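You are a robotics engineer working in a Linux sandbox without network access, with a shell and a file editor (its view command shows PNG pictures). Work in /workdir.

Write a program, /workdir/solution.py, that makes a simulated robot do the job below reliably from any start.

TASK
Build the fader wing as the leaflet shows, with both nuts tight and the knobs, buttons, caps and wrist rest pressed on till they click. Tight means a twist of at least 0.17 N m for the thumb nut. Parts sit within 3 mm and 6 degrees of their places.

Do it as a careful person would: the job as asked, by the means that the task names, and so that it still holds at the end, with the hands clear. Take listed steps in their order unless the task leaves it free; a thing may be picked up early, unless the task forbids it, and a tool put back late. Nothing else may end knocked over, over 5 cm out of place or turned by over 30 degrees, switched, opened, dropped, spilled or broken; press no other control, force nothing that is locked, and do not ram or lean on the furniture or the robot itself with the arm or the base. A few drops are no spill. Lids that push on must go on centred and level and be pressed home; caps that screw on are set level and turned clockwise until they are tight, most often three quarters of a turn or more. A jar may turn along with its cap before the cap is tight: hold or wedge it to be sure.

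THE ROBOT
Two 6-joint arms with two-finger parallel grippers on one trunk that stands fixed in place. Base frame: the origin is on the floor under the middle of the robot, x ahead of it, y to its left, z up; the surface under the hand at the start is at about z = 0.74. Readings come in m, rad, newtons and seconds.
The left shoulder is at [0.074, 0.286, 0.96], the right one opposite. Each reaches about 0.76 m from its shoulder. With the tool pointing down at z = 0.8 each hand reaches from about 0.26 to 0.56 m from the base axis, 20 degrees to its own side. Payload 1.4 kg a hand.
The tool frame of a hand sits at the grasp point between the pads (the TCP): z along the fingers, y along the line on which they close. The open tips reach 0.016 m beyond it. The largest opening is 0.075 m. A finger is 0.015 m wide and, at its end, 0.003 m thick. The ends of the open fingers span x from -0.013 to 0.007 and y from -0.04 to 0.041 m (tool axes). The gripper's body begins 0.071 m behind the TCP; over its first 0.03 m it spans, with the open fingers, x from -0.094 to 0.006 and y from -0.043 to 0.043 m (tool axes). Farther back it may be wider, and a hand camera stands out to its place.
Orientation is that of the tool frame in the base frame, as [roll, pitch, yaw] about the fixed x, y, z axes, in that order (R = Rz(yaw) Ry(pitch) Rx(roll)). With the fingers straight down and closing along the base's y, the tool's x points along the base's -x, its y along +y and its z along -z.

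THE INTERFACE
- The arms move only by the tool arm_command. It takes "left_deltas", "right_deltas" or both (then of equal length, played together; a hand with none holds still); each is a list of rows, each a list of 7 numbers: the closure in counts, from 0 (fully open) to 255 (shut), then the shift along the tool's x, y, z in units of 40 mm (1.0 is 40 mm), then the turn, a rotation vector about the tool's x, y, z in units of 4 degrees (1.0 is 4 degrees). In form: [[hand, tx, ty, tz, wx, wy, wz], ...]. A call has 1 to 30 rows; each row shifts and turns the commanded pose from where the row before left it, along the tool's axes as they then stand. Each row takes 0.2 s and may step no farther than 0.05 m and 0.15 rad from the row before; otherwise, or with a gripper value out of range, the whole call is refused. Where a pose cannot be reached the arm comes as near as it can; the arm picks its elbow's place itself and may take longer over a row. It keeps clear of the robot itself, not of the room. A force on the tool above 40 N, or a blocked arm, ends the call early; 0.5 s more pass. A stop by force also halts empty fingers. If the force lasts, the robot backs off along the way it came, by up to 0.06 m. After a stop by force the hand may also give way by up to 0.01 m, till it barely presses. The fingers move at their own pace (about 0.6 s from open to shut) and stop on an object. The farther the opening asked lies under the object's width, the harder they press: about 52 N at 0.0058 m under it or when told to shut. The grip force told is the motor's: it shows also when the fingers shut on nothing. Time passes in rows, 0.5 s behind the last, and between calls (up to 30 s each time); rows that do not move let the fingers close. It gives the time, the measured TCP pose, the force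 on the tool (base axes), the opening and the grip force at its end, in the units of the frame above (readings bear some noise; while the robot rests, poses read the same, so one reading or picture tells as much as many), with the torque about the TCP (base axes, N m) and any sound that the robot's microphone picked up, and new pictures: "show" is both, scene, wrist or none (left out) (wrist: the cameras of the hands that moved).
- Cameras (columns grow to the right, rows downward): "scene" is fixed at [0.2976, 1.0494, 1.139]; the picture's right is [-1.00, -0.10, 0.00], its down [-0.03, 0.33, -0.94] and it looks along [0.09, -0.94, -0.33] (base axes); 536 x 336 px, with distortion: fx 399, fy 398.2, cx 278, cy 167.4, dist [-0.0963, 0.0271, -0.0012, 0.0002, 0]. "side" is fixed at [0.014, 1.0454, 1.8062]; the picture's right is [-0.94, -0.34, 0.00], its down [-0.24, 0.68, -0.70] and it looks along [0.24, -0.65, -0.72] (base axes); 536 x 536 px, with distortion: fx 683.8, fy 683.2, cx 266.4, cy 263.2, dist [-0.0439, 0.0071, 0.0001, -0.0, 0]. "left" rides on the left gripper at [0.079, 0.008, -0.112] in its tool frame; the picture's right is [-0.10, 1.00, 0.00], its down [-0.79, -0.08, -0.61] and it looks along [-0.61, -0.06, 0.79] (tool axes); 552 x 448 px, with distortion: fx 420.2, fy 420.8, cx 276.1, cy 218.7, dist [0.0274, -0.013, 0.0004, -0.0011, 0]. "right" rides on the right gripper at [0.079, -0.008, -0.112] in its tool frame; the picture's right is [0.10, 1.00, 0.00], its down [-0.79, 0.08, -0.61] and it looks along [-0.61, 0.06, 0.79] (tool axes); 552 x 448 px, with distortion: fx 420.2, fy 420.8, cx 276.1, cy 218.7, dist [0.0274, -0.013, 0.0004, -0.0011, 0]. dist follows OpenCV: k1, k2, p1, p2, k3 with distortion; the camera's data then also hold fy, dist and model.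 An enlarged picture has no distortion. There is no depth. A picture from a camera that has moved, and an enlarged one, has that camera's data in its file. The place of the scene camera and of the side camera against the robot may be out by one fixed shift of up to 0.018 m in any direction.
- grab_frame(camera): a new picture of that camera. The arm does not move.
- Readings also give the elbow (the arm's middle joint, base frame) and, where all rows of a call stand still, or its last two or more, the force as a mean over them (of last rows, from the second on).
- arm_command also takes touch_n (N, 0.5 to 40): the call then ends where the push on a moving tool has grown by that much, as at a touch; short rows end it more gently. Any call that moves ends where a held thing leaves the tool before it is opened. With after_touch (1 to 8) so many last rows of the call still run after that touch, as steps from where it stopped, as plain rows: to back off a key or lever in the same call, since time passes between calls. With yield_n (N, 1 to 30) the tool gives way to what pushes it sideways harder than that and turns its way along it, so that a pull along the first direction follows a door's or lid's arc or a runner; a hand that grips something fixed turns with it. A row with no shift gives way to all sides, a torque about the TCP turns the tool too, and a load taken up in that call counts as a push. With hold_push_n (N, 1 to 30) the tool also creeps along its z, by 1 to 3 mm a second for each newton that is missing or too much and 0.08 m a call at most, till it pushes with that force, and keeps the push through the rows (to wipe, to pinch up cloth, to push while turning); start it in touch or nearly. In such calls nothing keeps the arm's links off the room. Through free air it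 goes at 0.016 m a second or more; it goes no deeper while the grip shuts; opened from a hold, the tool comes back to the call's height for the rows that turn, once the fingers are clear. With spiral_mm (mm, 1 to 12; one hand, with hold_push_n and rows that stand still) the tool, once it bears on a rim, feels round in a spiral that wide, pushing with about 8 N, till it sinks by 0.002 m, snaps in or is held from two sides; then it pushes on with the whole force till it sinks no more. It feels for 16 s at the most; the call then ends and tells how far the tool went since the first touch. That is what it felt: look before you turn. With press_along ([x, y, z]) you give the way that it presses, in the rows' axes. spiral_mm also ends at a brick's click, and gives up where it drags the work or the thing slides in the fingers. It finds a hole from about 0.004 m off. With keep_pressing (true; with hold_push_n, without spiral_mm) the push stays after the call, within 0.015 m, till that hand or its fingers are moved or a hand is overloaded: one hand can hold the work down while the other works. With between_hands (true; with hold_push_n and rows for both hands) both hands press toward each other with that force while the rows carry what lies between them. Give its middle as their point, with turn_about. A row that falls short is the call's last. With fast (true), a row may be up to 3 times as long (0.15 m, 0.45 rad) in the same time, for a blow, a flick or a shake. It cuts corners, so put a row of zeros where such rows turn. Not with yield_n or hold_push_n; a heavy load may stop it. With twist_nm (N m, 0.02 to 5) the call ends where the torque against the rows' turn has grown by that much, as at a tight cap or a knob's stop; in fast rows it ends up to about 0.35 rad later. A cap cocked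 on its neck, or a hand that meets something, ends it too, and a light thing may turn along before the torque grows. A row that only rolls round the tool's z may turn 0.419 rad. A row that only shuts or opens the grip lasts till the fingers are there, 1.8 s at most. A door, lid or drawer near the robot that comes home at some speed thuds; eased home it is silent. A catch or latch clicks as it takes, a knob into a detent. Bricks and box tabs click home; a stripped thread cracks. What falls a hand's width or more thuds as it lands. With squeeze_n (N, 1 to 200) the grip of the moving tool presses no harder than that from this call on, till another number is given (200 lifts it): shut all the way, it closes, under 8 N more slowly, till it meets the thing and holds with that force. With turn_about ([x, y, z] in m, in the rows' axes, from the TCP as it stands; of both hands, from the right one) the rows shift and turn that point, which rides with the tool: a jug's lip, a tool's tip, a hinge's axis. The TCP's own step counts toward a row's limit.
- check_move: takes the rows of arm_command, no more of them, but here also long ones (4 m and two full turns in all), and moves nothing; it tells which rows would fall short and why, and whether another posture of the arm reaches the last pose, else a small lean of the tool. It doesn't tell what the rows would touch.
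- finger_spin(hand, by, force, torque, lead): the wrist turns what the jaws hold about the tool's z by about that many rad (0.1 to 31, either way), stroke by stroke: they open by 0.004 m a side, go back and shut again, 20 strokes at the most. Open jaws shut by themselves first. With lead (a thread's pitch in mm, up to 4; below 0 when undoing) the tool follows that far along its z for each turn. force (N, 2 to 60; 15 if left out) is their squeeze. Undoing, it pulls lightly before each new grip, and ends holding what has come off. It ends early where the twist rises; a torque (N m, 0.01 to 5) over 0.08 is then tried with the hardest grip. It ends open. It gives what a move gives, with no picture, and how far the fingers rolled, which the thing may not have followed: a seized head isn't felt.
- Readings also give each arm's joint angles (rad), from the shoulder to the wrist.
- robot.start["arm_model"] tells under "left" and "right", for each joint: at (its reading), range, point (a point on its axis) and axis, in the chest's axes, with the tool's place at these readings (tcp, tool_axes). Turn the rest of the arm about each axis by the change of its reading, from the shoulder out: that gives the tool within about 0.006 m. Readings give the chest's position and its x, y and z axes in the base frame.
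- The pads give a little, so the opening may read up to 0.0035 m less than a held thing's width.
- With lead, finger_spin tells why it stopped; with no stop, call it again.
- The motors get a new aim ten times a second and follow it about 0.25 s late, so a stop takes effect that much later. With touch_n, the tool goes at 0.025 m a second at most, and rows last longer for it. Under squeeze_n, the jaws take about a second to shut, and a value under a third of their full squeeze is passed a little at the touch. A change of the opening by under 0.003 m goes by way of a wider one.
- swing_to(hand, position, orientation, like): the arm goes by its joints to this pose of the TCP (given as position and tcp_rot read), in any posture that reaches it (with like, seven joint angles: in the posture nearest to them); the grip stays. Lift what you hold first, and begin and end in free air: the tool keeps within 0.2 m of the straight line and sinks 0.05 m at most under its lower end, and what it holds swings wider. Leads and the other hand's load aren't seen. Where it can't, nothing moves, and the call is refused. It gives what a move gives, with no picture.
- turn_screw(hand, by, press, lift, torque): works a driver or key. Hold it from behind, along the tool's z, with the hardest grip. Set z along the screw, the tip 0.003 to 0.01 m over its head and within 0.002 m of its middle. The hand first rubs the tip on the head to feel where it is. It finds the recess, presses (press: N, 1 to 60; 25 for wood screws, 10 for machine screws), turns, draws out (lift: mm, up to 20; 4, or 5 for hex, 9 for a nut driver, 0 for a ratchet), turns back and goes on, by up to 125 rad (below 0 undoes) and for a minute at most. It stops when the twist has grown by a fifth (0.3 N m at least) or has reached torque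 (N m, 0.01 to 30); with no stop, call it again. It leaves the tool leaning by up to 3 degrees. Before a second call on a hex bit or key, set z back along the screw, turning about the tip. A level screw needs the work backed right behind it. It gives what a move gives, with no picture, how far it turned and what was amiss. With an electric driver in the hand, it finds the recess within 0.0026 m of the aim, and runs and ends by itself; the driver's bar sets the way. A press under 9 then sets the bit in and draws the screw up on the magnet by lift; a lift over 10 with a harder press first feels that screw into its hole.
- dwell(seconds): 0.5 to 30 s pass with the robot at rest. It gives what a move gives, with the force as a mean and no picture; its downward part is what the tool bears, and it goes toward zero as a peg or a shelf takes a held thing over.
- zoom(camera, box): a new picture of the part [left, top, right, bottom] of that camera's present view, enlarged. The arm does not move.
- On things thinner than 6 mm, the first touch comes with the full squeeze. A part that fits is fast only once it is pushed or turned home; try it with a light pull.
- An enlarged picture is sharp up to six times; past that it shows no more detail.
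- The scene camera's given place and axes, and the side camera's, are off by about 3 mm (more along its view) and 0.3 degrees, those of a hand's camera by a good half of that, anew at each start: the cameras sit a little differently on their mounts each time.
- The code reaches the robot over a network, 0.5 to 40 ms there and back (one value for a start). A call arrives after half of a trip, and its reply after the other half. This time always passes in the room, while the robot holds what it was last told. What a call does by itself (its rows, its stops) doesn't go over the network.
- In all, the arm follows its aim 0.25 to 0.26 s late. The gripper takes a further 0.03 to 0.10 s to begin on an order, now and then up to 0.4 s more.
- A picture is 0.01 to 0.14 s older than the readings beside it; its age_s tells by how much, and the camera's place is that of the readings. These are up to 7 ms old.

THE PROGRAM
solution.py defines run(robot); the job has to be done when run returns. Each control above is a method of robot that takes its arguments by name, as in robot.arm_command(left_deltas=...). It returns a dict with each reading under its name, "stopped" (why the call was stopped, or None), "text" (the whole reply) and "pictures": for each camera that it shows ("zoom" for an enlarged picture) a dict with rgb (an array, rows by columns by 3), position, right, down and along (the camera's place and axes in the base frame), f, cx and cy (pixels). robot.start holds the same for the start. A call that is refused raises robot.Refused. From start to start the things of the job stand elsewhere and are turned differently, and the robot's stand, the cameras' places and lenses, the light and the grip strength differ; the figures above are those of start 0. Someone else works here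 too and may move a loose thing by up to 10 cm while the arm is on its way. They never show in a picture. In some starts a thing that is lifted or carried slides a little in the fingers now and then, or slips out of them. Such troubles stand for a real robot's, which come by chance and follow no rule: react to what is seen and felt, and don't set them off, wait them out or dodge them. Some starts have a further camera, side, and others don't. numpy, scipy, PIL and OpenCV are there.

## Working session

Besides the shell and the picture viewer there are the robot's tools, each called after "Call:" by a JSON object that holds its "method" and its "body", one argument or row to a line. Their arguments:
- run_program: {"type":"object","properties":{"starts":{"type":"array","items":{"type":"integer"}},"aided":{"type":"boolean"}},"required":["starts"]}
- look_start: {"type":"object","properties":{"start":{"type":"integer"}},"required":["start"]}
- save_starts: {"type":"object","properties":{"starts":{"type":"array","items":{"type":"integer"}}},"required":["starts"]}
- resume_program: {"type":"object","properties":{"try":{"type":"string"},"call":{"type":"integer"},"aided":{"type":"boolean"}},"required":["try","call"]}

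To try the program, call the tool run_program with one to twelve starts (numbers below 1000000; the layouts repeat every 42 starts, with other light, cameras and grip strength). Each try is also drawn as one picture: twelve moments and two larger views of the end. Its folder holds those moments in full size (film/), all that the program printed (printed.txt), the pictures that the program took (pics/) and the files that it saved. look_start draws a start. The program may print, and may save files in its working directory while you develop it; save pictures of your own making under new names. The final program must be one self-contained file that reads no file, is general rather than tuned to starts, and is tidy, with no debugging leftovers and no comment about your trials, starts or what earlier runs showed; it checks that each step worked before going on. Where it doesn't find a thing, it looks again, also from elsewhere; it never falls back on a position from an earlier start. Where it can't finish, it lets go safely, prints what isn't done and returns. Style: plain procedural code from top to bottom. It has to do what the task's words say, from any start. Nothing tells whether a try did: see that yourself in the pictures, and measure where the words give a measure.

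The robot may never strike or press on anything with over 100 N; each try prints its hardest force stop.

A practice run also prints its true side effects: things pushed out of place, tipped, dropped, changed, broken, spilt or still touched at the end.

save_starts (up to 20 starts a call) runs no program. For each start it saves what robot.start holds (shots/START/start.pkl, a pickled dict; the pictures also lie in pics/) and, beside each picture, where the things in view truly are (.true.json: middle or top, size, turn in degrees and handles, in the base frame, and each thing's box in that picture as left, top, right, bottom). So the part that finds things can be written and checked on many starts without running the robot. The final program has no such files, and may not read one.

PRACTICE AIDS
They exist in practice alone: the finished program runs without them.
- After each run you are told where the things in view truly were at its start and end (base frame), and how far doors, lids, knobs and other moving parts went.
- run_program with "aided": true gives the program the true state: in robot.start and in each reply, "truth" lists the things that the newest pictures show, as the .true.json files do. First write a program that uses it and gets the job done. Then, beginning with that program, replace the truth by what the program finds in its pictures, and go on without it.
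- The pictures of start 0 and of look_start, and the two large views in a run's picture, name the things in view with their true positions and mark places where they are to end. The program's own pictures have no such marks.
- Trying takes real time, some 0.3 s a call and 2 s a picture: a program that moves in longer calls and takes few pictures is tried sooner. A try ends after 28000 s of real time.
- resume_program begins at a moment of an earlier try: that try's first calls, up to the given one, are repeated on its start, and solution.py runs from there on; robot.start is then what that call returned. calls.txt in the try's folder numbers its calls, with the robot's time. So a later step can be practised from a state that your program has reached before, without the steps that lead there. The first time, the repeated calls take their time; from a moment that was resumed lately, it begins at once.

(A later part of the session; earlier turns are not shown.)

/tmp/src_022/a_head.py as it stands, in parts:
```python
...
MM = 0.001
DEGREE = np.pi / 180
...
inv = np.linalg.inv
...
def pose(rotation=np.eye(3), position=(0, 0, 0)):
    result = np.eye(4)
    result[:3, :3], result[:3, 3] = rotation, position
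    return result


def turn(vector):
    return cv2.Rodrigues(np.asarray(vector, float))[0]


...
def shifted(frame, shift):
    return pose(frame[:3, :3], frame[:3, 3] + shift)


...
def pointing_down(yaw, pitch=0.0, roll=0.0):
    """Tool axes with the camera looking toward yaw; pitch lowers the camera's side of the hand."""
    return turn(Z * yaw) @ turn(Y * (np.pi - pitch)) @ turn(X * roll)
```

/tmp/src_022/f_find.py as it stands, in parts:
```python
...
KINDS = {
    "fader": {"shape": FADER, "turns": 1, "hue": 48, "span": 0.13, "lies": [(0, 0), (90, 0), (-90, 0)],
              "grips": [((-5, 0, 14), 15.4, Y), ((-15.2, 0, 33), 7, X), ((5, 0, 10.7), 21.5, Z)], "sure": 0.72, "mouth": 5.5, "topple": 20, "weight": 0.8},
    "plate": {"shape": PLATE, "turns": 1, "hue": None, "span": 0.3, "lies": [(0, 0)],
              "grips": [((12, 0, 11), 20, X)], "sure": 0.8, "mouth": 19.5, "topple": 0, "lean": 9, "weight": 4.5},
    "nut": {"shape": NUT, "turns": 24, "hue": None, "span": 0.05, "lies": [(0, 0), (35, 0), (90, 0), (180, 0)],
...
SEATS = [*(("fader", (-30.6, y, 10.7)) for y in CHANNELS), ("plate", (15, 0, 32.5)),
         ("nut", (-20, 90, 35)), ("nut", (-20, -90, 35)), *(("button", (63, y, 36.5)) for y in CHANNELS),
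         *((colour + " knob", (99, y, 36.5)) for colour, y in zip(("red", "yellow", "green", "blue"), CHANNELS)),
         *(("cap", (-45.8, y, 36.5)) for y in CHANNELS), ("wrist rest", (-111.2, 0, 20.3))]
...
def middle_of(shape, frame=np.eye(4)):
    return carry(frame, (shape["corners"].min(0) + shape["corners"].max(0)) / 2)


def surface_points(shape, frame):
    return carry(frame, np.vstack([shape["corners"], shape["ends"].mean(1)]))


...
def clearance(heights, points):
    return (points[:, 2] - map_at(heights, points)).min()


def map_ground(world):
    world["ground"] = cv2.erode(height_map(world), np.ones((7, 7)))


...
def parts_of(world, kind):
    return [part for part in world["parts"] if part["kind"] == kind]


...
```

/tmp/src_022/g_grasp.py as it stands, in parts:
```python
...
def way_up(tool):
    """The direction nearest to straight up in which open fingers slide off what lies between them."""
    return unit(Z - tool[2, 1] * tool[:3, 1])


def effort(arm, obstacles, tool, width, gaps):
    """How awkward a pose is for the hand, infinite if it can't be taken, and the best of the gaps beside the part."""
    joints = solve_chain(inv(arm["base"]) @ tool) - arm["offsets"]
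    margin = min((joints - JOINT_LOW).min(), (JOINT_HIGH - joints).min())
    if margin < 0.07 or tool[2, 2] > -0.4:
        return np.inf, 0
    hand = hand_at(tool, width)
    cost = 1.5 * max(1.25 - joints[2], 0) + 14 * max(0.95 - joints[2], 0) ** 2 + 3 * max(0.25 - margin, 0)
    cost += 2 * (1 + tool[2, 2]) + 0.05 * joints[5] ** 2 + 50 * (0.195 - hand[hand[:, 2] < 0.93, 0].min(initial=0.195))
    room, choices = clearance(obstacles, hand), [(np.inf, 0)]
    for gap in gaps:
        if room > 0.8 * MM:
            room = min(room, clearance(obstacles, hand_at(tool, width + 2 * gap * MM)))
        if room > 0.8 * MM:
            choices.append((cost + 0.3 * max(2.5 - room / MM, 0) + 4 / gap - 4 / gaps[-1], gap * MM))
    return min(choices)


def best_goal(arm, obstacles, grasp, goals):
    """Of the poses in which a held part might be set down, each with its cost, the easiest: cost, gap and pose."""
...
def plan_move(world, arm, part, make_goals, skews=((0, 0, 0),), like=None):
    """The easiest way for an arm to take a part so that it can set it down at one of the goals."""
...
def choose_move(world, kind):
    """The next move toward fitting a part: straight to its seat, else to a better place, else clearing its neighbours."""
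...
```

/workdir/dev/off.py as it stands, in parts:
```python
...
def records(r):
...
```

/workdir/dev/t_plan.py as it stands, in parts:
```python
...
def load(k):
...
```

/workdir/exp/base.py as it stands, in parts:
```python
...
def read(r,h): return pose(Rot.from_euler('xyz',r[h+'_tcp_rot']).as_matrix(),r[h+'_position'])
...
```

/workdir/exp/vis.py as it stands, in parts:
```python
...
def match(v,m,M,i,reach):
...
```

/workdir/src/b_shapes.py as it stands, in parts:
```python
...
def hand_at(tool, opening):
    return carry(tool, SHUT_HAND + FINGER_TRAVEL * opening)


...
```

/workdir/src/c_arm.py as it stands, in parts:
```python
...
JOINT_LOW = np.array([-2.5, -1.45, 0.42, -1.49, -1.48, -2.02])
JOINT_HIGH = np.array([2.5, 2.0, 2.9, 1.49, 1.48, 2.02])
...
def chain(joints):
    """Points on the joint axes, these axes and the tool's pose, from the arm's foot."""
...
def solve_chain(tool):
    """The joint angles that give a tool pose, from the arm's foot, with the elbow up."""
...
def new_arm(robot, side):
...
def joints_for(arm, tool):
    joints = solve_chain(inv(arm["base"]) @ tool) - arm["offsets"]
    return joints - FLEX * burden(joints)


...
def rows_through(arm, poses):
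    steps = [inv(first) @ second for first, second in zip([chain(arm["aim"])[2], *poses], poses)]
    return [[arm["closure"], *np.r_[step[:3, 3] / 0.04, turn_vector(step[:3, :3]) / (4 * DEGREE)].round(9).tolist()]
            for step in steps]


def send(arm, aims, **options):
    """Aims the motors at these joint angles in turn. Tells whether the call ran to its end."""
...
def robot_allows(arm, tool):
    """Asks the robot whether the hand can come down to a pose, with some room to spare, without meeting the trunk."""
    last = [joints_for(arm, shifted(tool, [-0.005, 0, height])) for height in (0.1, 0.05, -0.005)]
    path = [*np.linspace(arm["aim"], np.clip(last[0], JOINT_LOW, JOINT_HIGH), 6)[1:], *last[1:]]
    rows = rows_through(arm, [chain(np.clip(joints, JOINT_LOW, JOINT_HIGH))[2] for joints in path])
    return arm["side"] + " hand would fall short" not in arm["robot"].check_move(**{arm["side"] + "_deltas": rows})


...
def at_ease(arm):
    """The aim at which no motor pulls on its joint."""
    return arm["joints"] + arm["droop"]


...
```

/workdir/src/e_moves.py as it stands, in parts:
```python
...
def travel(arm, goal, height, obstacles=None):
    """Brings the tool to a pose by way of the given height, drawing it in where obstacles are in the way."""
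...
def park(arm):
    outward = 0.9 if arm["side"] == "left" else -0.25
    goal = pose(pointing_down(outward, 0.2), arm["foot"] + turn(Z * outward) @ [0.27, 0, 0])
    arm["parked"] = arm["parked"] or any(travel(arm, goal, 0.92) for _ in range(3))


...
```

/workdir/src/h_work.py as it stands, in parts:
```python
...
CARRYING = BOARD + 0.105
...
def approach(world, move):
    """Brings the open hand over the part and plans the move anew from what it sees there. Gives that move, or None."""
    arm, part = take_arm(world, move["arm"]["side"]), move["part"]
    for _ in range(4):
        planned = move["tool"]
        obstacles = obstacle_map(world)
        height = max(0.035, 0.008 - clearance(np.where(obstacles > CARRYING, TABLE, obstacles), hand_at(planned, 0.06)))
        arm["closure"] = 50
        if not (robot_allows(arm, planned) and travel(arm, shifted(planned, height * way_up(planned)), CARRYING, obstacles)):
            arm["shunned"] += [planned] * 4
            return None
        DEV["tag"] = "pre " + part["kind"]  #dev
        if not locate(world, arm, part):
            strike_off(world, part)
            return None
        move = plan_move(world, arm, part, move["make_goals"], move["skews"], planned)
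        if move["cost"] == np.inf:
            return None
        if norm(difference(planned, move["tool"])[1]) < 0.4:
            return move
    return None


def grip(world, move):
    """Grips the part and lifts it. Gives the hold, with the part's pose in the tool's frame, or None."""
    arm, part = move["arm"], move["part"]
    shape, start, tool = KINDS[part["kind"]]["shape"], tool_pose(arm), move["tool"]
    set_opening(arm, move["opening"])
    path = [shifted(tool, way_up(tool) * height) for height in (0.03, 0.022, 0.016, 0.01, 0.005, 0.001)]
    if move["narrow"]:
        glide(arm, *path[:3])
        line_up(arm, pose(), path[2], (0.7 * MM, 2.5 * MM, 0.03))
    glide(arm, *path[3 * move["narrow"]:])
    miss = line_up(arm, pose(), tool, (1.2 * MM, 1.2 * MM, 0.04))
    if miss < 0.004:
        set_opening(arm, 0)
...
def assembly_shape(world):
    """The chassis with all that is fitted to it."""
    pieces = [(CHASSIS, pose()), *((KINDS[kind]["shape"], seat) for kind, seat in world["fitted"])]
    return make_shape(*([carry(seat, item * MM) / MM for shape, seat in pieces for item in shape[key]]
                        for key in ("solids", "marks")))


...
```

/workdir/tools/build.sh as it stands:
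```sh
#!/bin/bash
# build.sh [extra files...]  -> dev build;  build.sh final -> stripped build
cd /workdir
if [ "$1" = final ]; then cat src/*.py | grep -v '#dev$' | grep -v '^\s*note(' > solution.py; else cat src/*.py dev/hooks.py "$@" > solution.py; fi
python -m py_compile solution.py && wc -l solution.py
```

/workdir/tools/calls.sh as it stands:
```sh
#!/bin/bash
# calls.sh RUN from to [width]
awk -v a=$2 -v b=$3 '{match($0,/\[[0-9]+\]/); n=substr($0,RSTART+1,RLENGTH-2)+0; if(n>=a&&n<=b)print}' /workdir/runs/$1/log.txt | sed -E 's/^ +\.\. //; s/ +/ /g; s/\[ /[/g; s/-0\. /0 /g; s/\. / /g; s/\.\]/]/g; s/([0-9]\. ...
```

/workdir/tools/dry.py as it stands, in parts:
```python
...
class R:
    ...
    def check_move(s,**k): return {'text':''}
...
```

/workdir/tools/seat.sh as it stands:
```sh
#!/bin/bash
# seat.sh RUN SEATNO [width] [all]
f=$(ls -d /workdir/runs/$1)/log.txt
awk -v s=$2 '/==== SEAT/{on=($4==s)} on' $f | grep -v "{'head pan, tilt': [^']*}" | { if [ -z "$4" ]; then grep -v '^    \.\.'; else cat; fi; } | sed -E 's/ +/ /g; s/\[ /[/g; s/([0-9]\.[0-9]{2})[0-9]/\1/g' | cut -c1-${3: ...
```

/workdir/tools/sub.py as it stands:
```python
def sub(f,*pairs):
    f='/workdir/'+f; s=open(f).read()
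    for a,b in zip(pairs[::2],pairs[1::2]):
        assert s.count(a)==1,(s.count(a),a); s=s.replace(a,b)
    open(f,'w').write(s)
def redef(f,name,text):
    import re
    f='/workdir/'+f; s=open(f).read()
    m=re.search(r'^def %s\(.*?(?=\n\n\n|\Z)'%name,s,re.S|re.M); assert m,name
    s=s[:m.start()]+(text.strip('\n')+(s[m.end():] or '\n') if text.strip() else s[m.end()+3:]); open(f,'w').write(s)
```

View /workdir/view/a.png

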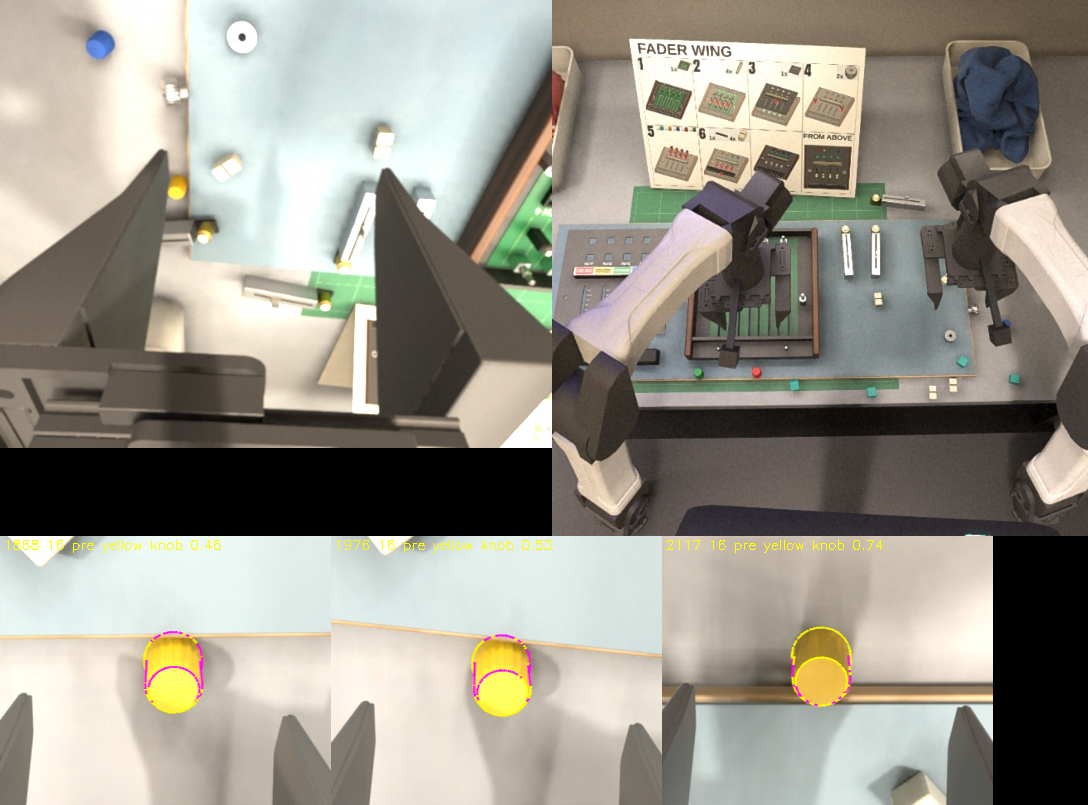

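```bash
cd /workdir && grep -h "  fit " runs/023_start16/log.txt | sed 's/ \+/ /g' | grep -E "(39|40|41|42)[0-9]\.[0-9]? -2[789][0-9]" | head; grep -c "fit nut" runs/023_start16/log.txt; grep -c "survey" runs/023_start16/log.txt
```

```text
 .. [191] fit nut 0.234 0.700 [ 394.5 -285.8 751.1] tilt 89
 .. [198] fit nut 0.287 1.000 [ 398.2 -288.7 751.1] tilt 90
 .. [207] fit nut 0.332 1.000 [ 397.9 -288.4 748.7] tilt 0
 .. [214] fit nut 0.326 1.000 [ 400. -287.6 748.7] tilt 0
 .. [215] fit nut 0.338 1.000 [ 403.4 -286.7 748.7] tilt 0
 .. [754] fit nut 0.329 1.000 [ 398. -288. 748.7] tilt 0
 .. [762] fit nut 0.294 1.000 [ 404.4 -285.3 748.7] tilt 0
 .. [766] fit nut 0.323 1.000 [ 404. -283.1 751.1] tilt 84
 .. [781] fit nut 0.369 1.000 [ 396.7 -284.8 748.7] tilt 0
 .. [791] fit nut 0.304 1.000 [ 398.2 -289.4 748.7] tilt 0
384
245
```

```bash
cd /workdir
python dev/show.py 4 0.6 023_16:198,207,215,754,766,781,791,129
```

```text
(no output)
```

View /workdir/view/a.png

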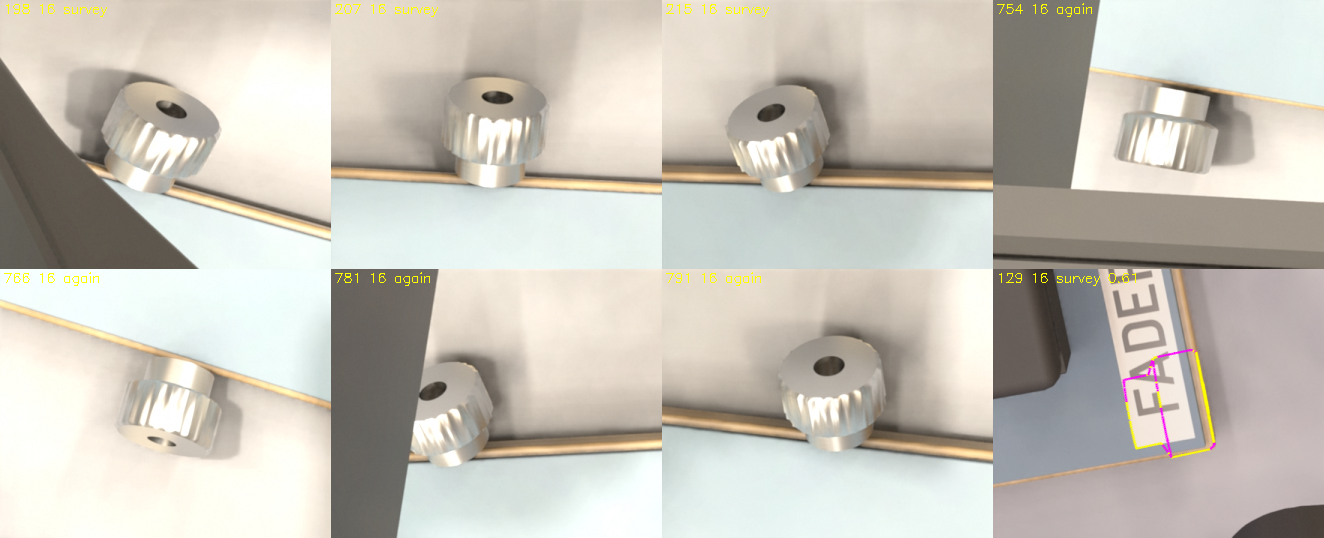

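```bash
cd /workdir && cat > dev/x_body.py <<'EOF'
def run(robot):
    import re
    arms={s:new_arm(robot,s) for s in('left','right')}
    for a in arms.values(): park(a)
    rng=np.random.default_rng(int(abs(robot.start['left_position'][1])*1e6)); out=[]
    while len(out)<330:
        side='left' if rng.random()<.6 else 'right'; arm=arms[side]; sg=1 if side=='left' else -1
        y=sg*rng.uniform(-.1,.6 if sg>0 else .4); z=rng.choice([.755,.76,.79])
        axes=turn(Y*rng.uniform(-.3,.7))@turn(X*rng.uniform(-.6,.6))@pointing_down(rng.uniform(-3.14,3.14))
        P=[pose(axes,(x,y,z)) for x in np.arange(.32,.175,-.006)]
        J=[solve_chain(shifted(T,-arm['foot'])) for T in P]; ok=[min((j-JOINT_LOW).min(),(JOINT_HIGH-j).min())>0.03 for j in J]
        if not all(ok[:21]): continue
        n=(ok+[False]).index(False)
        path=[*np.linspace(arm['aim'],J[0],6)[1:],*J[1:n]]
        r=robot.check_move(**{side+'_deltas':rows_through(arm,[chain(j)[2] for j in path])})
        out.append(dict(side=side,foot=arm['foot'],J=np.array(J[:n]),text=r.get(side+' hand would fall short')))
    _pk.dump(out,open('body.pkl','wb'))
EOF
tools/build.sh dev/x_body.py
```

```text
1852 solution.py
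```

Call:
{"method": "run_program", "body": {
  "starts": [2],
  "aided": true
}}

```text
start 2: the program ran to its end; ended at 27 s after 335 calls; force stops 0; side effects: none; picture: runs/024_start2/film.png
truly, at the start (base frame, m): fader wing chassis middle [0.39, 0.18, 0.775], turned -90.0 degrees; face plate middle [0.424, 0.45, 0.758], turned -90.0 degrees; motor fader middle [0.475, 0.005, 0.768], turned -88.0 degrees; motor fader middle [0.579, -0.121, 0.748], turned 175.0 degrees; motor fader middle [0.475, -0.105, 0.768], turned -89.0 degrees; motor fader middle [0.261, -0.268, 0.763], turned -13.0 degrees; wrist rest middle [0.271, 0.45, 0.759], turned -90.0 degrees; fader cap middle [0.201, -0.067, 0.747], turned -60.0 degrees; mute button middle [0.214, -0.154, 0.746], turned 139.0 degrees; green knob middle [0.199, 0.157, 0.749], turned -146.0 degrees; fader cap middle [0.392, -0.267, 0.747], turned 75.0 degrees; mute button middle [0.2, 0.034, 0.746], turned -74.0 degrees; red knob middle [0.466, -0.149, 0.758], turned 105.0 degrees; fader cap middle [0.472, -0.272, 0.747], turned -123.0 degrees; mute button middle [0.272, -0.182, 0.755], turned -177.0 degrees; blue knob middle [0.206, -0.115, 0.749], turned 149.0 degrees
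truly, at the end (base frame, m): fader wing chassis middle [0.39, 0.18, 0.775], turned -90.0 degrees; face plate middle [0.424, 0.45, 0.758], turned -90.0 degrees; motor fader middle [0.475, 0.005, 0.768], turned -88.0 degrees; motor fader middle [0.579, -0.121, 0.748], turned 175.0 degrees; motor fader middle [0.475, -0.105, 0.768], turned -89.0 degrees; motor fader middle [0.261, -0.268, 0.763], turned -13.0 degrees; wrist rest middle [0.271, 0.45, 0.759], turned -90.0 degrees; fader cap middle [0.201, -0.067, 0.747], turned -60.0 degrees; mute button middle [0.214, -0.154, 0.746], turned 139.0 degrees; green knob middle [0.199, 0.157, 0.749], turned -146.0 degrees; fader cap middle [0.392, -0.267, 0.747], turned 75.0 degrees; mute button middle [0.2, 0.034, 0.746], turned -74.0 degrees; red knob middle [0.466, -0.149, 0.758], turned 105.0 degrees; fader cap middle [0.472, -0.272, 0.747], turned -123.0 degrees; mute button middle [0.272, -0.182, 0.755], turned -177.0 degrees; blue knob middle [0.206, -0.115, 0.749], turned 149.0 degrees
```

```bash
cd /workdir && cat > /tmp/t5.py <<'EOF'
exec(open('/workdir/dev/off.py').read())
import re
D=pickle.load(open('runs/024_start2/body.pkl','rb')); print([d['text'] for d in D if d['text']][0][:400])
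import collections
print(collections.Counter(re.search(r': ([^;]*)',d['text'])[1] for d in D if d['text']),sum(not d['text'] for d in D))
S=[]
for d in D:
    n=len(d['J']); k=n
    if d['text']: k=int(re.match(r'rows? (\d+)',d['text'])[1])-5
    d['k']=k
    if k<1: continue
    T=[shifted(chain(j)[2],d['foot']) for j in d['J']]; S.append((d,T,k,n))
print(len(S))
for lo,hi in((-.5,-.3),(-.3,-.1),(-.1,.1),(.1,.3),(.3,.45),(.45,.52),(.52,.6)):
    v=[]
    for d,T,k,n in S:
        if lo<T[0][1,3]<hi and k<n:
            h=hand_at(T[k],.075); v.append(int(1000*h[h[:,2]<.93,0].min()))
    print(lo,hi,sorted(v))
pickle.dump(S,open('/tmp/S.pkl','wb'))
EOF
python /tmp/t5.py
```

```text
row 20, 21, 22, 23, 24, 25, 26 (row 20: the arm would meet the robot's body; short by 0.005 m and 0.0 rad; no clear posture reaches the last pose from here)
Counter({"the arm would meet the robot's body": 266}) 64
330
-0.5 -0.3 [113, 127, 138, 142, 143, 143, 145, 147, 150, 150, 150, 151, 152, 152, 152, 153, 153, 154, 155, 155, 155, 156, 156, 156, 157, 157, 157, 159, 160, 161]
-0.3 -0.1 [54, 71, 76, 81, 86, 90, 95, 111, 112, 116, 125, 126, 132, 133, 137, 145, 145, 145, 146, 147, 148, 150, 150, 150, 150, 150, 151, 152, 153, 153, 154, 154, 154, 155, 155, 155, 155, 155, 156, 156, 156, 156, 156, 156, 156, 156, 157, 157, 157, 157, 158, 158, 161]
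-0.1 0.1 [56, 60, 64, 77, 81, 91, 107, 108, 110, 122, 127, 132, 133, 133, 135, 136, 136, 136, 141, 142, 144, 145, 146, 146, 147, 147, 149, 149, 149, 150, 150, 150, 150, 151, 151, 152, 152, 153, 153, 153, 153, 153, 153, 153, 154, 154, 154, 154, 154, 154, 154, 155, 155, 155, 155, 155, 155, 155, 155, 155, 155, 156, 156, 156, 156, 157, 157, 157, 157, 157, 157, 158, 158]
0.1 0.3 [49, 76, 85, 86, 86, 100, 106, 110, 112, 119, 123, 127, 133, 135, 137, 138, 139, 141, 144, 145, 145, 146, 147, 147, 148, 148, 149, 149, 150, 150, 150, 151, 151, 151, 152, 152, 152, 152, 153, 153, 153, 153, 153, 153, 154, 154, 154, 155, 155, 155, 155, 155, 155, 156, 156, 156, 156, 156, 157, 157, 158, 159, 159]
0.3 0.45 [79, 79, 80, 91, 93, 94, 113, 131, 131, 131, 132, 133, 137, 139, 139, 141, 142, 144, 144, 146, 146, 149, 149, 152, 153, 153, 154, 154, 155, 155, 155, 156, 156, 157, 157, 159]
0.45 0.52 [97, 98, 119, 125, 128, 141, 144, 153, 156]
0.52 0.6 [63, 131]
```

```bash
cd /workdir && cat > /tmp/t6.py <<'EOF'
exec(open('/workdir/dev/off.py').read())
S=pickle.load(open('/tmp/S.pkl','rb'))
H=[[hand_at(t,.075) for t in T] for d,T,k,n in S]
# envelope of free points: last allowed pose
free=np.vstack([h[k-1] for h,(d,T,k,n) in zip(H,S)])
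for y0,y1 in((-.45,-.1),(-.1,.1),(.1,.42),(.42,.47),(.47,.52),(.52,.6)):
    print(y0,y1,[int(1000*np.sort(np.r_[free[(free[:,2]>z)&(free[:,2]<z+.015)&(free[:,1]>y0)&(free[:,1]<y1),0],[.999]*5])[3]) for z in np.arange(.74,.95,.015)])
res=[]
for X0 in np.arange(.15,.17,.003):
  for Z0 in np.arange(.84,.93,.005):
    for Y0 in(.42,.44,.46,.48):
      e=[]
      for h,(d,T,k,n) in zip(H,S):
        m=(h[0][:,2]<Z0)&(abs(h[0][:,1])<Y0); xm=h[0][m,0].min(initial=9)
        e.append(min(int((xm-X0)/.006)+1,n)-k)
      res.append((np.abs(e).clip(0,3).mean(),X0,Z0,Y0,np.bincount(np.clip(e,-4,4)+4)))
for r in sorted(res,key=lambda r:r[0])[:3]: print(r)
EOF
python /tmp/t6.py | sed 's/np.float64//g'; tools/calls.sh 023_start2 1216 1217 330
```

```text
-0.45 -0.1 [143, 143, 151, 159, 159, 156, 154, 157, 79, 67, 72, 81, 104, 141]
-0.1 0.1 [149, 151, 152, 156, 155, 159, 157, 81, 68, 70, 66, 73, 118, 135]
0.1 0.42 [150, 145, 139, 152, 158, 159, 158, 120, 73, 58, 77, 95, 121, 134]
0.42 0.47 [133, 127, 123, 118, 111, 114, 121, 117, 107, 97, 91, 128, 144, 137]
0.47 0.52 [132, 123, 108, 101, 96, 83, 73, 83, 93, 103, 108, 128, 131, 92]
0.52 0.6 [127, 116, 84, 71, 71, 54, 58, 69, 71, 87, 75, 71, 103, 86]
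((0.5272727272727272), (0.159), (0.86), 0.42, array([  6,   4,  24,  55, 212,  21,   4,   2,   2]))
((0.5393939393939394), (0.159), (0.86), 0.44, array([ 10,   4,  26,  64, 210,  14,   0,   1,   1]))
((0.5696969696969697), (0.156), (0.86), 0.44, array([ 10,   2,   9,  42, 179,  86,   0,   0,   2]))
[1216] chassis 0.83 [-0.1 -0.1 -0.1 0.8 -0.8 -1.1]
[1216] inspect 0.85 [-0.2 -0.1 0.3 -2.7 0.4 0.6]
[1216] off [0 0 0] True
[1216] ==== SEAT 13 green knob t 2321.10 cpu 119.68 wall 2624.58 MB 197
[1216] MOVE green knob left seat_goals 1.06 [218.8 158.6 740.1] z [-0.1 0.2 -1 ]
[1217] !! check_move {'left hand would fall short': "row 5, 6, 7 (row 5: the arm would meet the robot's body; short by 0.00 m and 0.10 rad; no clear posture reaches the last pose from here; it does with the tool turned by [-0.14, 0.47, 0.15] rad about the base axes)"}
[1217] MOVE green knob left seat_goals 1.22 [218.8 158.6 740.1] z [0 0 -1]
```

```bash
cd /workdir && cat >> dev/off.py <<'EOF'

def state(run,seat):
    w=[e for e in records('/workdir/runs/'+run) if e['kind']=='state'][seat]['world']; map_ground(w); w['assembly']=assembly_shape(w); return w
EOF
cat > /tmp/t7.py <<'EOF'
exec(open('/workdir/dev/off.py').read())
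np.set_printoptions(precision=2,suppress=True,linewidth=200)
for run,seat,kind in(('023_start2',13,'green knob'),('023_start18',3,'fader'),('023_start8',10,'button')):
  w=state(run,seat)
  for i in range(5):
    m=choose_move(w,kind); a=m['arm']; j=joints_for(a,m['tool']); T=shifted(chain(j)[2],a['foot']); h=hand_at(T,.07)
    print(a['side'],'%.2f'%m['cost'],j,(T-m['tool'])[:3,3]*1000,'xmin %.3f'%h[h[:,2]<.86,0].min(),'wrist',chain(j)[0][5]+a['foot']); a['shunned']+=[m['tool']]*4
S=pickle.load(open('/tmp/S.pkl','rb'))
for d,T,k,n in S:
    if k<n:
        h=hand_at(T[k],.075); x=h[h[:,2]<.86,0].min()
        if x>.168: print(d['side'],d['J'][k],T[k][:3,3],'%.3f'%x)
EOF
python /tmp/t7.py
```

```text
left 1.07 [-0.88  0.54  2.23  0.68 -0.06  0.38] [-18.8   12.27   2.67] xmin 0.147 wrist [0.24 0.08 0.91]
left 1.23 [-0.86  0.35  2.47  0.43  0.03  0.67] [-19.67  12.72  -2.13] xmin 0.142 wrist [0.22 0.12 0.92]
left 1.28 [-0.82  0.36  2.44  0.44  0.03  0.45] [-20.01  11.74  -1.43] xmin 0.142 wrist [0.23 0.12 0.92]
left 1.29 [-0.95  0.51  2.28  0.63 -0.09  0.57] [-18.07  13.77   1.45] xmin 0.143 wrist [0.22 0.08 0.91]
left 1.21 [-0.74  0.21  2.63  0.23  0.19  0.78] [-21.07  10.53  -4.85] xmin 0.140 wrist [0.21 0.16 0.93]
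left 6.87 [-1.08  0.61  1.98  0.59  0.03  0.15] [-12.43   5.8    0.48] xmin 0.143 wrist [ 0.22 -0.01  0.92]
left 7.09 [-1.11  0.8   1.69  0.91 -0.02  0.12] [-12.15   5.78   3.15] xmin 0.147 wrist [ 0.23 -0.05  0.91]
right 7.84 [ 1.17  0.76  1.72  0.71 -0.03 -0.3 ] [-10.7  -14.74  -1.14] xmin 0.143 wrist [0.22 0.06 0.92]
left 8.03 [-1.12  1.02  1.38  1.23 -0.06  0.09] [-11.67   5.17   5.99] xmin 0.151 wrist [ 0.24 -0.08  0.89]
right 8.22 [ 1.2   0.96  1.39  1.06  0.03 -0.27] [-10.48 -15.06   1.34] xmin 0.145 wrist [0.22 0.1  0.91]
right 6.87 [ 0.97  0.6   2.2   0.69  0.27 -0.5 ] [-0.62 15.04 -3.93] xmin 0.157 wrist [ 0.22 -0.07  0.9 ]
right 7.04 [ 0.66  0.07  2.74  0.12 -0.12 -0.84] [ 1.25 11.74 -2.46] xmin 0.154 wrist [ 0.21 -0.18  0.94]
left 7.17 [-1.24  1.02  1.12  0.69  0.12  0.4 ] [ 2.65 -0.43  5.07] xmin 0.155 wrist [ 0.22 -0.18  0.95]
right 7.57 [ 0.84  0.65  2.11  0.76  0.17 -0.3 ] [-0.69 12.53 -5.69] xmin 0.170 wrist [ 0.26 -0.08  0.9 ]
left 7.66 [-1.2   0.86  1.51  0.26  0.23  0.39] [ 3.   -1.48  3.46] xmin 0.160 wrist [ 0.23 -0.14  0.93]
right [ 0.58 -0.03  2.7   0.3   0.18  0.24] [ 0.22 -0.22  0.79] 0.176
left [-0.36 -0.14  2.79  0.23  0.   -0.12] [0.22 0.23 0.79] 0.180
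```

```bash
cd /workdir && cat > /tmp/e5.py <<'EOF'
exec(open('/workdir/tools/sub.py').read())
redef('src/c_arm.py','robot_allows','''
def trunk_room(arm, tool, opening):
    """How far the hand is from the stand of the trunk, by the readings, which is how the robot keeps clear of it."""
    hand = hand_at(shifted(chain(joints_for(arm, tool))[2], arm["foot"]), opening)
    return hand[(hand[:, 2] < 0.865) & (np.abs(hand[:, 1]) < 0.45), 0].min(initial=1) - 0.163
''')
redef('src/g_grasp.py','effort','''
def effort(arm, obstacles, tool, width, gaps):
    """How awkward a pose is for the hand, infinite if it can't be taken, and the best of the gaps beside the part."""
    joints = solve_chain(inv(arm["base"]) @ tool) - arm["offsets"]
    margin = min((joints - JOINT_LOW).min(), (JOINT_HIGH - joints).min())
    if margin < 0.07 or tool[2, 2] > -0.35:
        return np.inf, 0
    cost = 1.5 * max(1.25 - joints[2], 0) + 14 * max(0.95 - joints[2], 0) ** 2 + 3 * max(0.25 - margin, 0)
    cost += 2 * (1 + tool[2, 2]) + 0.05 * joints[5] ** 2
    room, choices = clearance(obstacles, hand_at(tool, width)), [(np.inf, 0)]
    for gap in gaps:
        if room > 0.8 * MM:
            room = min(room, clearance(obstacles, hand_at(tool, width + 2 * gap * MM)))
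        spare = trunk_room(arm, tool, width + 2 * gap * MM) if room > 0.8 * MM and tool[0, 3] < 0.32 else 1
        if room > 0.8 * MM and spare > 0:
            tight = 0.3 * max(2.5 - room / MM, 0) + 0.08 * max(15 - spare / MM, 0)
            choices.append((cost + tight + 4 / gap - 4 / gaps[-1], gap * MM))
    return min(choices)
''')
sub('src/h_work.py','''        arm["closure"] = 50
        if not (robot_allows(arm, planned) and travel(arm, shifted(planned, height * way_up(planned)), CARRYING, obstacles)):
''','''        arm["closure"] = closure_for(0.06 if trunk_room(arm, planned, 0.06) > 0.01 else move["opening"])
        if not travel(arm, shifted(planned, height * way_up(planned)), CARRYING, obstacles):
''')
redef('src/c_arm.py','set_opening','''
def closure_for(width):
    return int(np.clip(255 * (1 - width / 0.075), 0, 255))


def set_opening(arm, width):
    arm["closure"] = closure_for(width)
    send(arm, [at_ease(arm)] * 3, squeeze_n=200)
''')
EOF
python /tmp/e5.py; cat > /tmp/t7.py <<'EOF'
exec(open('/workdir/dev/off.py').read())
np.set_printoptions(precision=2,suppress=True,linewidth=200)
tilt=lambda T:int(np.degrees(np.arccos(np.clip(T[2,2],-1,1))))
for run,seat,kind in(('023_start2',13,'green knob'),('023_start18',3,'fader'),('023_start8',10,'button'),('023_start12',3,'fader'),('023_start12',4,'fader'),('023_start18',4,'fader')):
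    w=state(run,seat); w['fitted']=w['fitted'][:[s[0] for s in SEATS].index(kind)+(3 if kind=='fader' else 0)]
    for a in('left','right'): w[a]['shunned']=[]
    if not parts_of(w,kind): continue
    t=time.time(); m=choose_move(w,kind); a=m['arm']
    print(run,[(p['pose'][:2,3],tilt(p['pose'])) for p in parts_of(w,kind)],a['side'],'%.2f'%m['cost'],m['tool'][:3,2],m['opening'],tilt(m['goal']),'%.1fs'%(time.time()-t))
w=state('023_start12',2); w['parts']=[]
for kind,lie in(('fader',(90,0)),('nut',(180,0)),('nut',(65,0)),('nut',(90,0)),('wrist rest',(0,180)),('wrist rest',(0,90)),('cap',(180,0)),('cap',(90,0)),('cap',(0,90)),('button',(180,0)),('button',(90,0)),('red knob',(180,0)),('red knob',(90,0))):
  s=''
  for yaw in range(0,360,45):
    R=turn(Z*yaw*DEGREE)@turn(np.radians([*lie,0])); sh=KINDS[kind]['shape']; T=pose(R,np.array([.35,-.12,.77])-R@middle_of(sh)); T=shifted(T,-Z*clearance(w['ground'],surface_points(sh,T)))
    p={'kind':kind,'pose':T,'score':1}; w['parts']=[p]
    m=min((plan_move(w,w[a],p,board_goals) for a in('left','right')),key=lambda m:m['cost'])
    s+=' %s%.1f>%d'%(m['arm']['side'][0],m['cost'],tilt(m['goal'])) if m['cost']<99 else ' inf'
  print(kind,lie,s)
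EOF
python /tmp/t7.py | sed 's/array//g'
```

```text
023_start2 [(([0.22, 0.16]), 0)] left 0.23 [-0.16  0.15 -0.97] 0.03510000000000006 0 0.6s
023_start18 [(([0.23, 0.03]), 89)] left 7.07 [-0.22 -0.06 -0.97] 0.025 89 2.7s
023_start8 [(([ 0.23, -0.2 ]), 90)] right 5.11 [-0.11  0.01 -0.99] 0.034000000000000016 90 3.2s
023_start12 [(([ 0.48, -0.14]), 89), (([ 0.31, -0.06]), 90)] right 5.08 [ 0.02 -0.11 -0.99] 0.019 20 7.9s
023_start12 [(([ 0.31, -0.05]), 90)] right 5.13 [ 0. -0. -1.] 0.03950000000000001 90 5.6s
fader (90, 0)  r5.0>10 r5.1>90 r5.2>90 r5.3>90 l4.4>10 l4.3>0 l4.4>10 r5.0>20
nut (180, 0)  r2.5>101 r2.4>101 r2.4>112 r2.5>112 r2.4>101 r2.4>101 l2.6>112 r2.7>112
nut (65, 0)  r0.8>0 r0.8>0 r0.8>0 r0.9>0 l0.7>0 l0.7>0 l0.7>0 r0.8>0
nut (90, 0)  r1.5>0 r1.5>11 r1.8>22 l1.9>0 l1.4>11 l1.2>0 l1.3>0 r1.5>11
wrist rest (0, 180)  r5.2>180 r5.2>180 r5.2>180 r5.2>180 r5.2>180 r5.2>180 r5.2>180 r5.2>180
wrist rest (0, 90)  l3.3>36 l3.2>36 r3.3>36 r3.3>36 l3.2>36 l3.0>36 r3.2>36 l3.1>36
cap (180, 0)  r2.9>115 r2.7>115 r2.8>115 r2.8>115 l2.7>115 l2.7>115 l2.7>115 r2.9>115
cap (90, 0)  r2.7>12 r2.6>25 r2.5>25 r2.5>25 r2.5>25 l2.6>25 l2.7>25 r2.8>25
cap (0, 90)  r1.7>25 r1.8>25 l1.4>12 l1.4>12 l1.4>12 r1.5>12 r1.6>12 r1.6>12
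button (180, 0)  r2.4>104 r2.3>104 r2.3>118 r2.3>118 r2.3>104 l2.3>118 l2.4>118 r2.4>118
button (90, 0)  r1.9>28 r1.8>28 r1.8>28 r1.9>28 l1.7>28 l1.7>28 l1.8>28 r1.8>28
red knob (180, 0)  r1.9>102 r1.8>102 r1.9>114 r2.0>114 l1.7>102 l1.7>102 l1.7>102 r1.8>114
red knob (90, 0)  r1.8>12 r1.7>12 r1.9>24 r1.9>24 l1.7>12 l1.7>12 l1.7>12 r1.8>24
```

```bash
cd /workdir && tools/seat.sh 023_start12 2 100 all | grep "fit fader" | head -20; tools/seat.sh 023_start12 2 100 all | grep "survey" | head -12 | tr '\n' ' '; python dev/show.py 4 0.6 023_12:498,501,504,924
```

```text
[500] fit fader 0.66 1.00 [444.8 -279.3 756.7] tilt 90
[504] fit fader 0.74 0.66 [444.5 -279.3 752.7] tilt 88
[508] fit fader 0.79 0.83 [447.1 -278.2 753.2] tilt 87
 .. [509] fit fader 0.49 0.50 [444.9 -322.8 758.4] tilt 0
 .. [519] fit fader 0.32 0.16 [497.9 -238.8 770.6] tilt 3
[523] fit fader 0.78 0.16 [443.5 -278.5 754.6] tilt 85
 .. [536] fit fader 0.52 0.50 [173. -173. 876.] tilt 89
 .. [540] fit fader 0.51 1.00 [167.7 -170.3 749.9] tilt 86
[596] fit fader 0.78 0.50 [444.3 -278.6 753.8] tilt 86
[600] fit fader 0.71 1.00 [445.5 -278.2 753.9] tilt 85
[604] fit fader 0.81 0.50 [444.9 -278.9 755.9] tilt 85
 .. [605] fit fader 0.43 0.50 [679.4 -315.5 759.3] tilt 86
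[609] fit fader 0.78 1.00 [447.6 -278.2 753.5] tilt 87
 .. [610] fit fader 0.45 0.83 [433.4 -260.6 756.6] tilt 87
[614] fit fader 0.83 0.41 [444.7 -279. 752.9] tilt 88
 .. [621] fit fader 0.52 0.08 [494.4 -232.3 767.4] tilt 0
[631] fit fader 0.62 0.50 [141.4 -117.6 756.8] tilt 89
[632] fit fader 0.65 0.50 [177.6 -137.1 758.4] tilt 0
 .. [639] fit fader 0.45 0.33 [360.9 -260.3 757.7] tilt 91
[640] fit fader 0.65 0.66 [312.2 -257.9 757.1] tilt 110
[499] survey right [475.3 -297.5 749. ] 4028 [503] survey right [544.9 -276.1 749. ] 3458 [507] survey right [497.6 -417. 749. ] 3281 [512] survey right [323.5 -210.4 749. ] 3065 [515] survey right [372.5 -159.5 749. ] 2681 [518] survey right [296.3 -351. 749. ] 2437 [522] survey right [606.4 -354.9 749. ] 2370 [526] survey right [570.9 -75.5 749. ] 2301 [529] survey right [440.3 -48.1 749. ] 2104 [532] survey right [642.1 -134.1 749. ] 2023 [535] survey right [202.2 -142.8 749. ] 1959 [539] survey right [204.1 -242.8 749. ] 1867 
```

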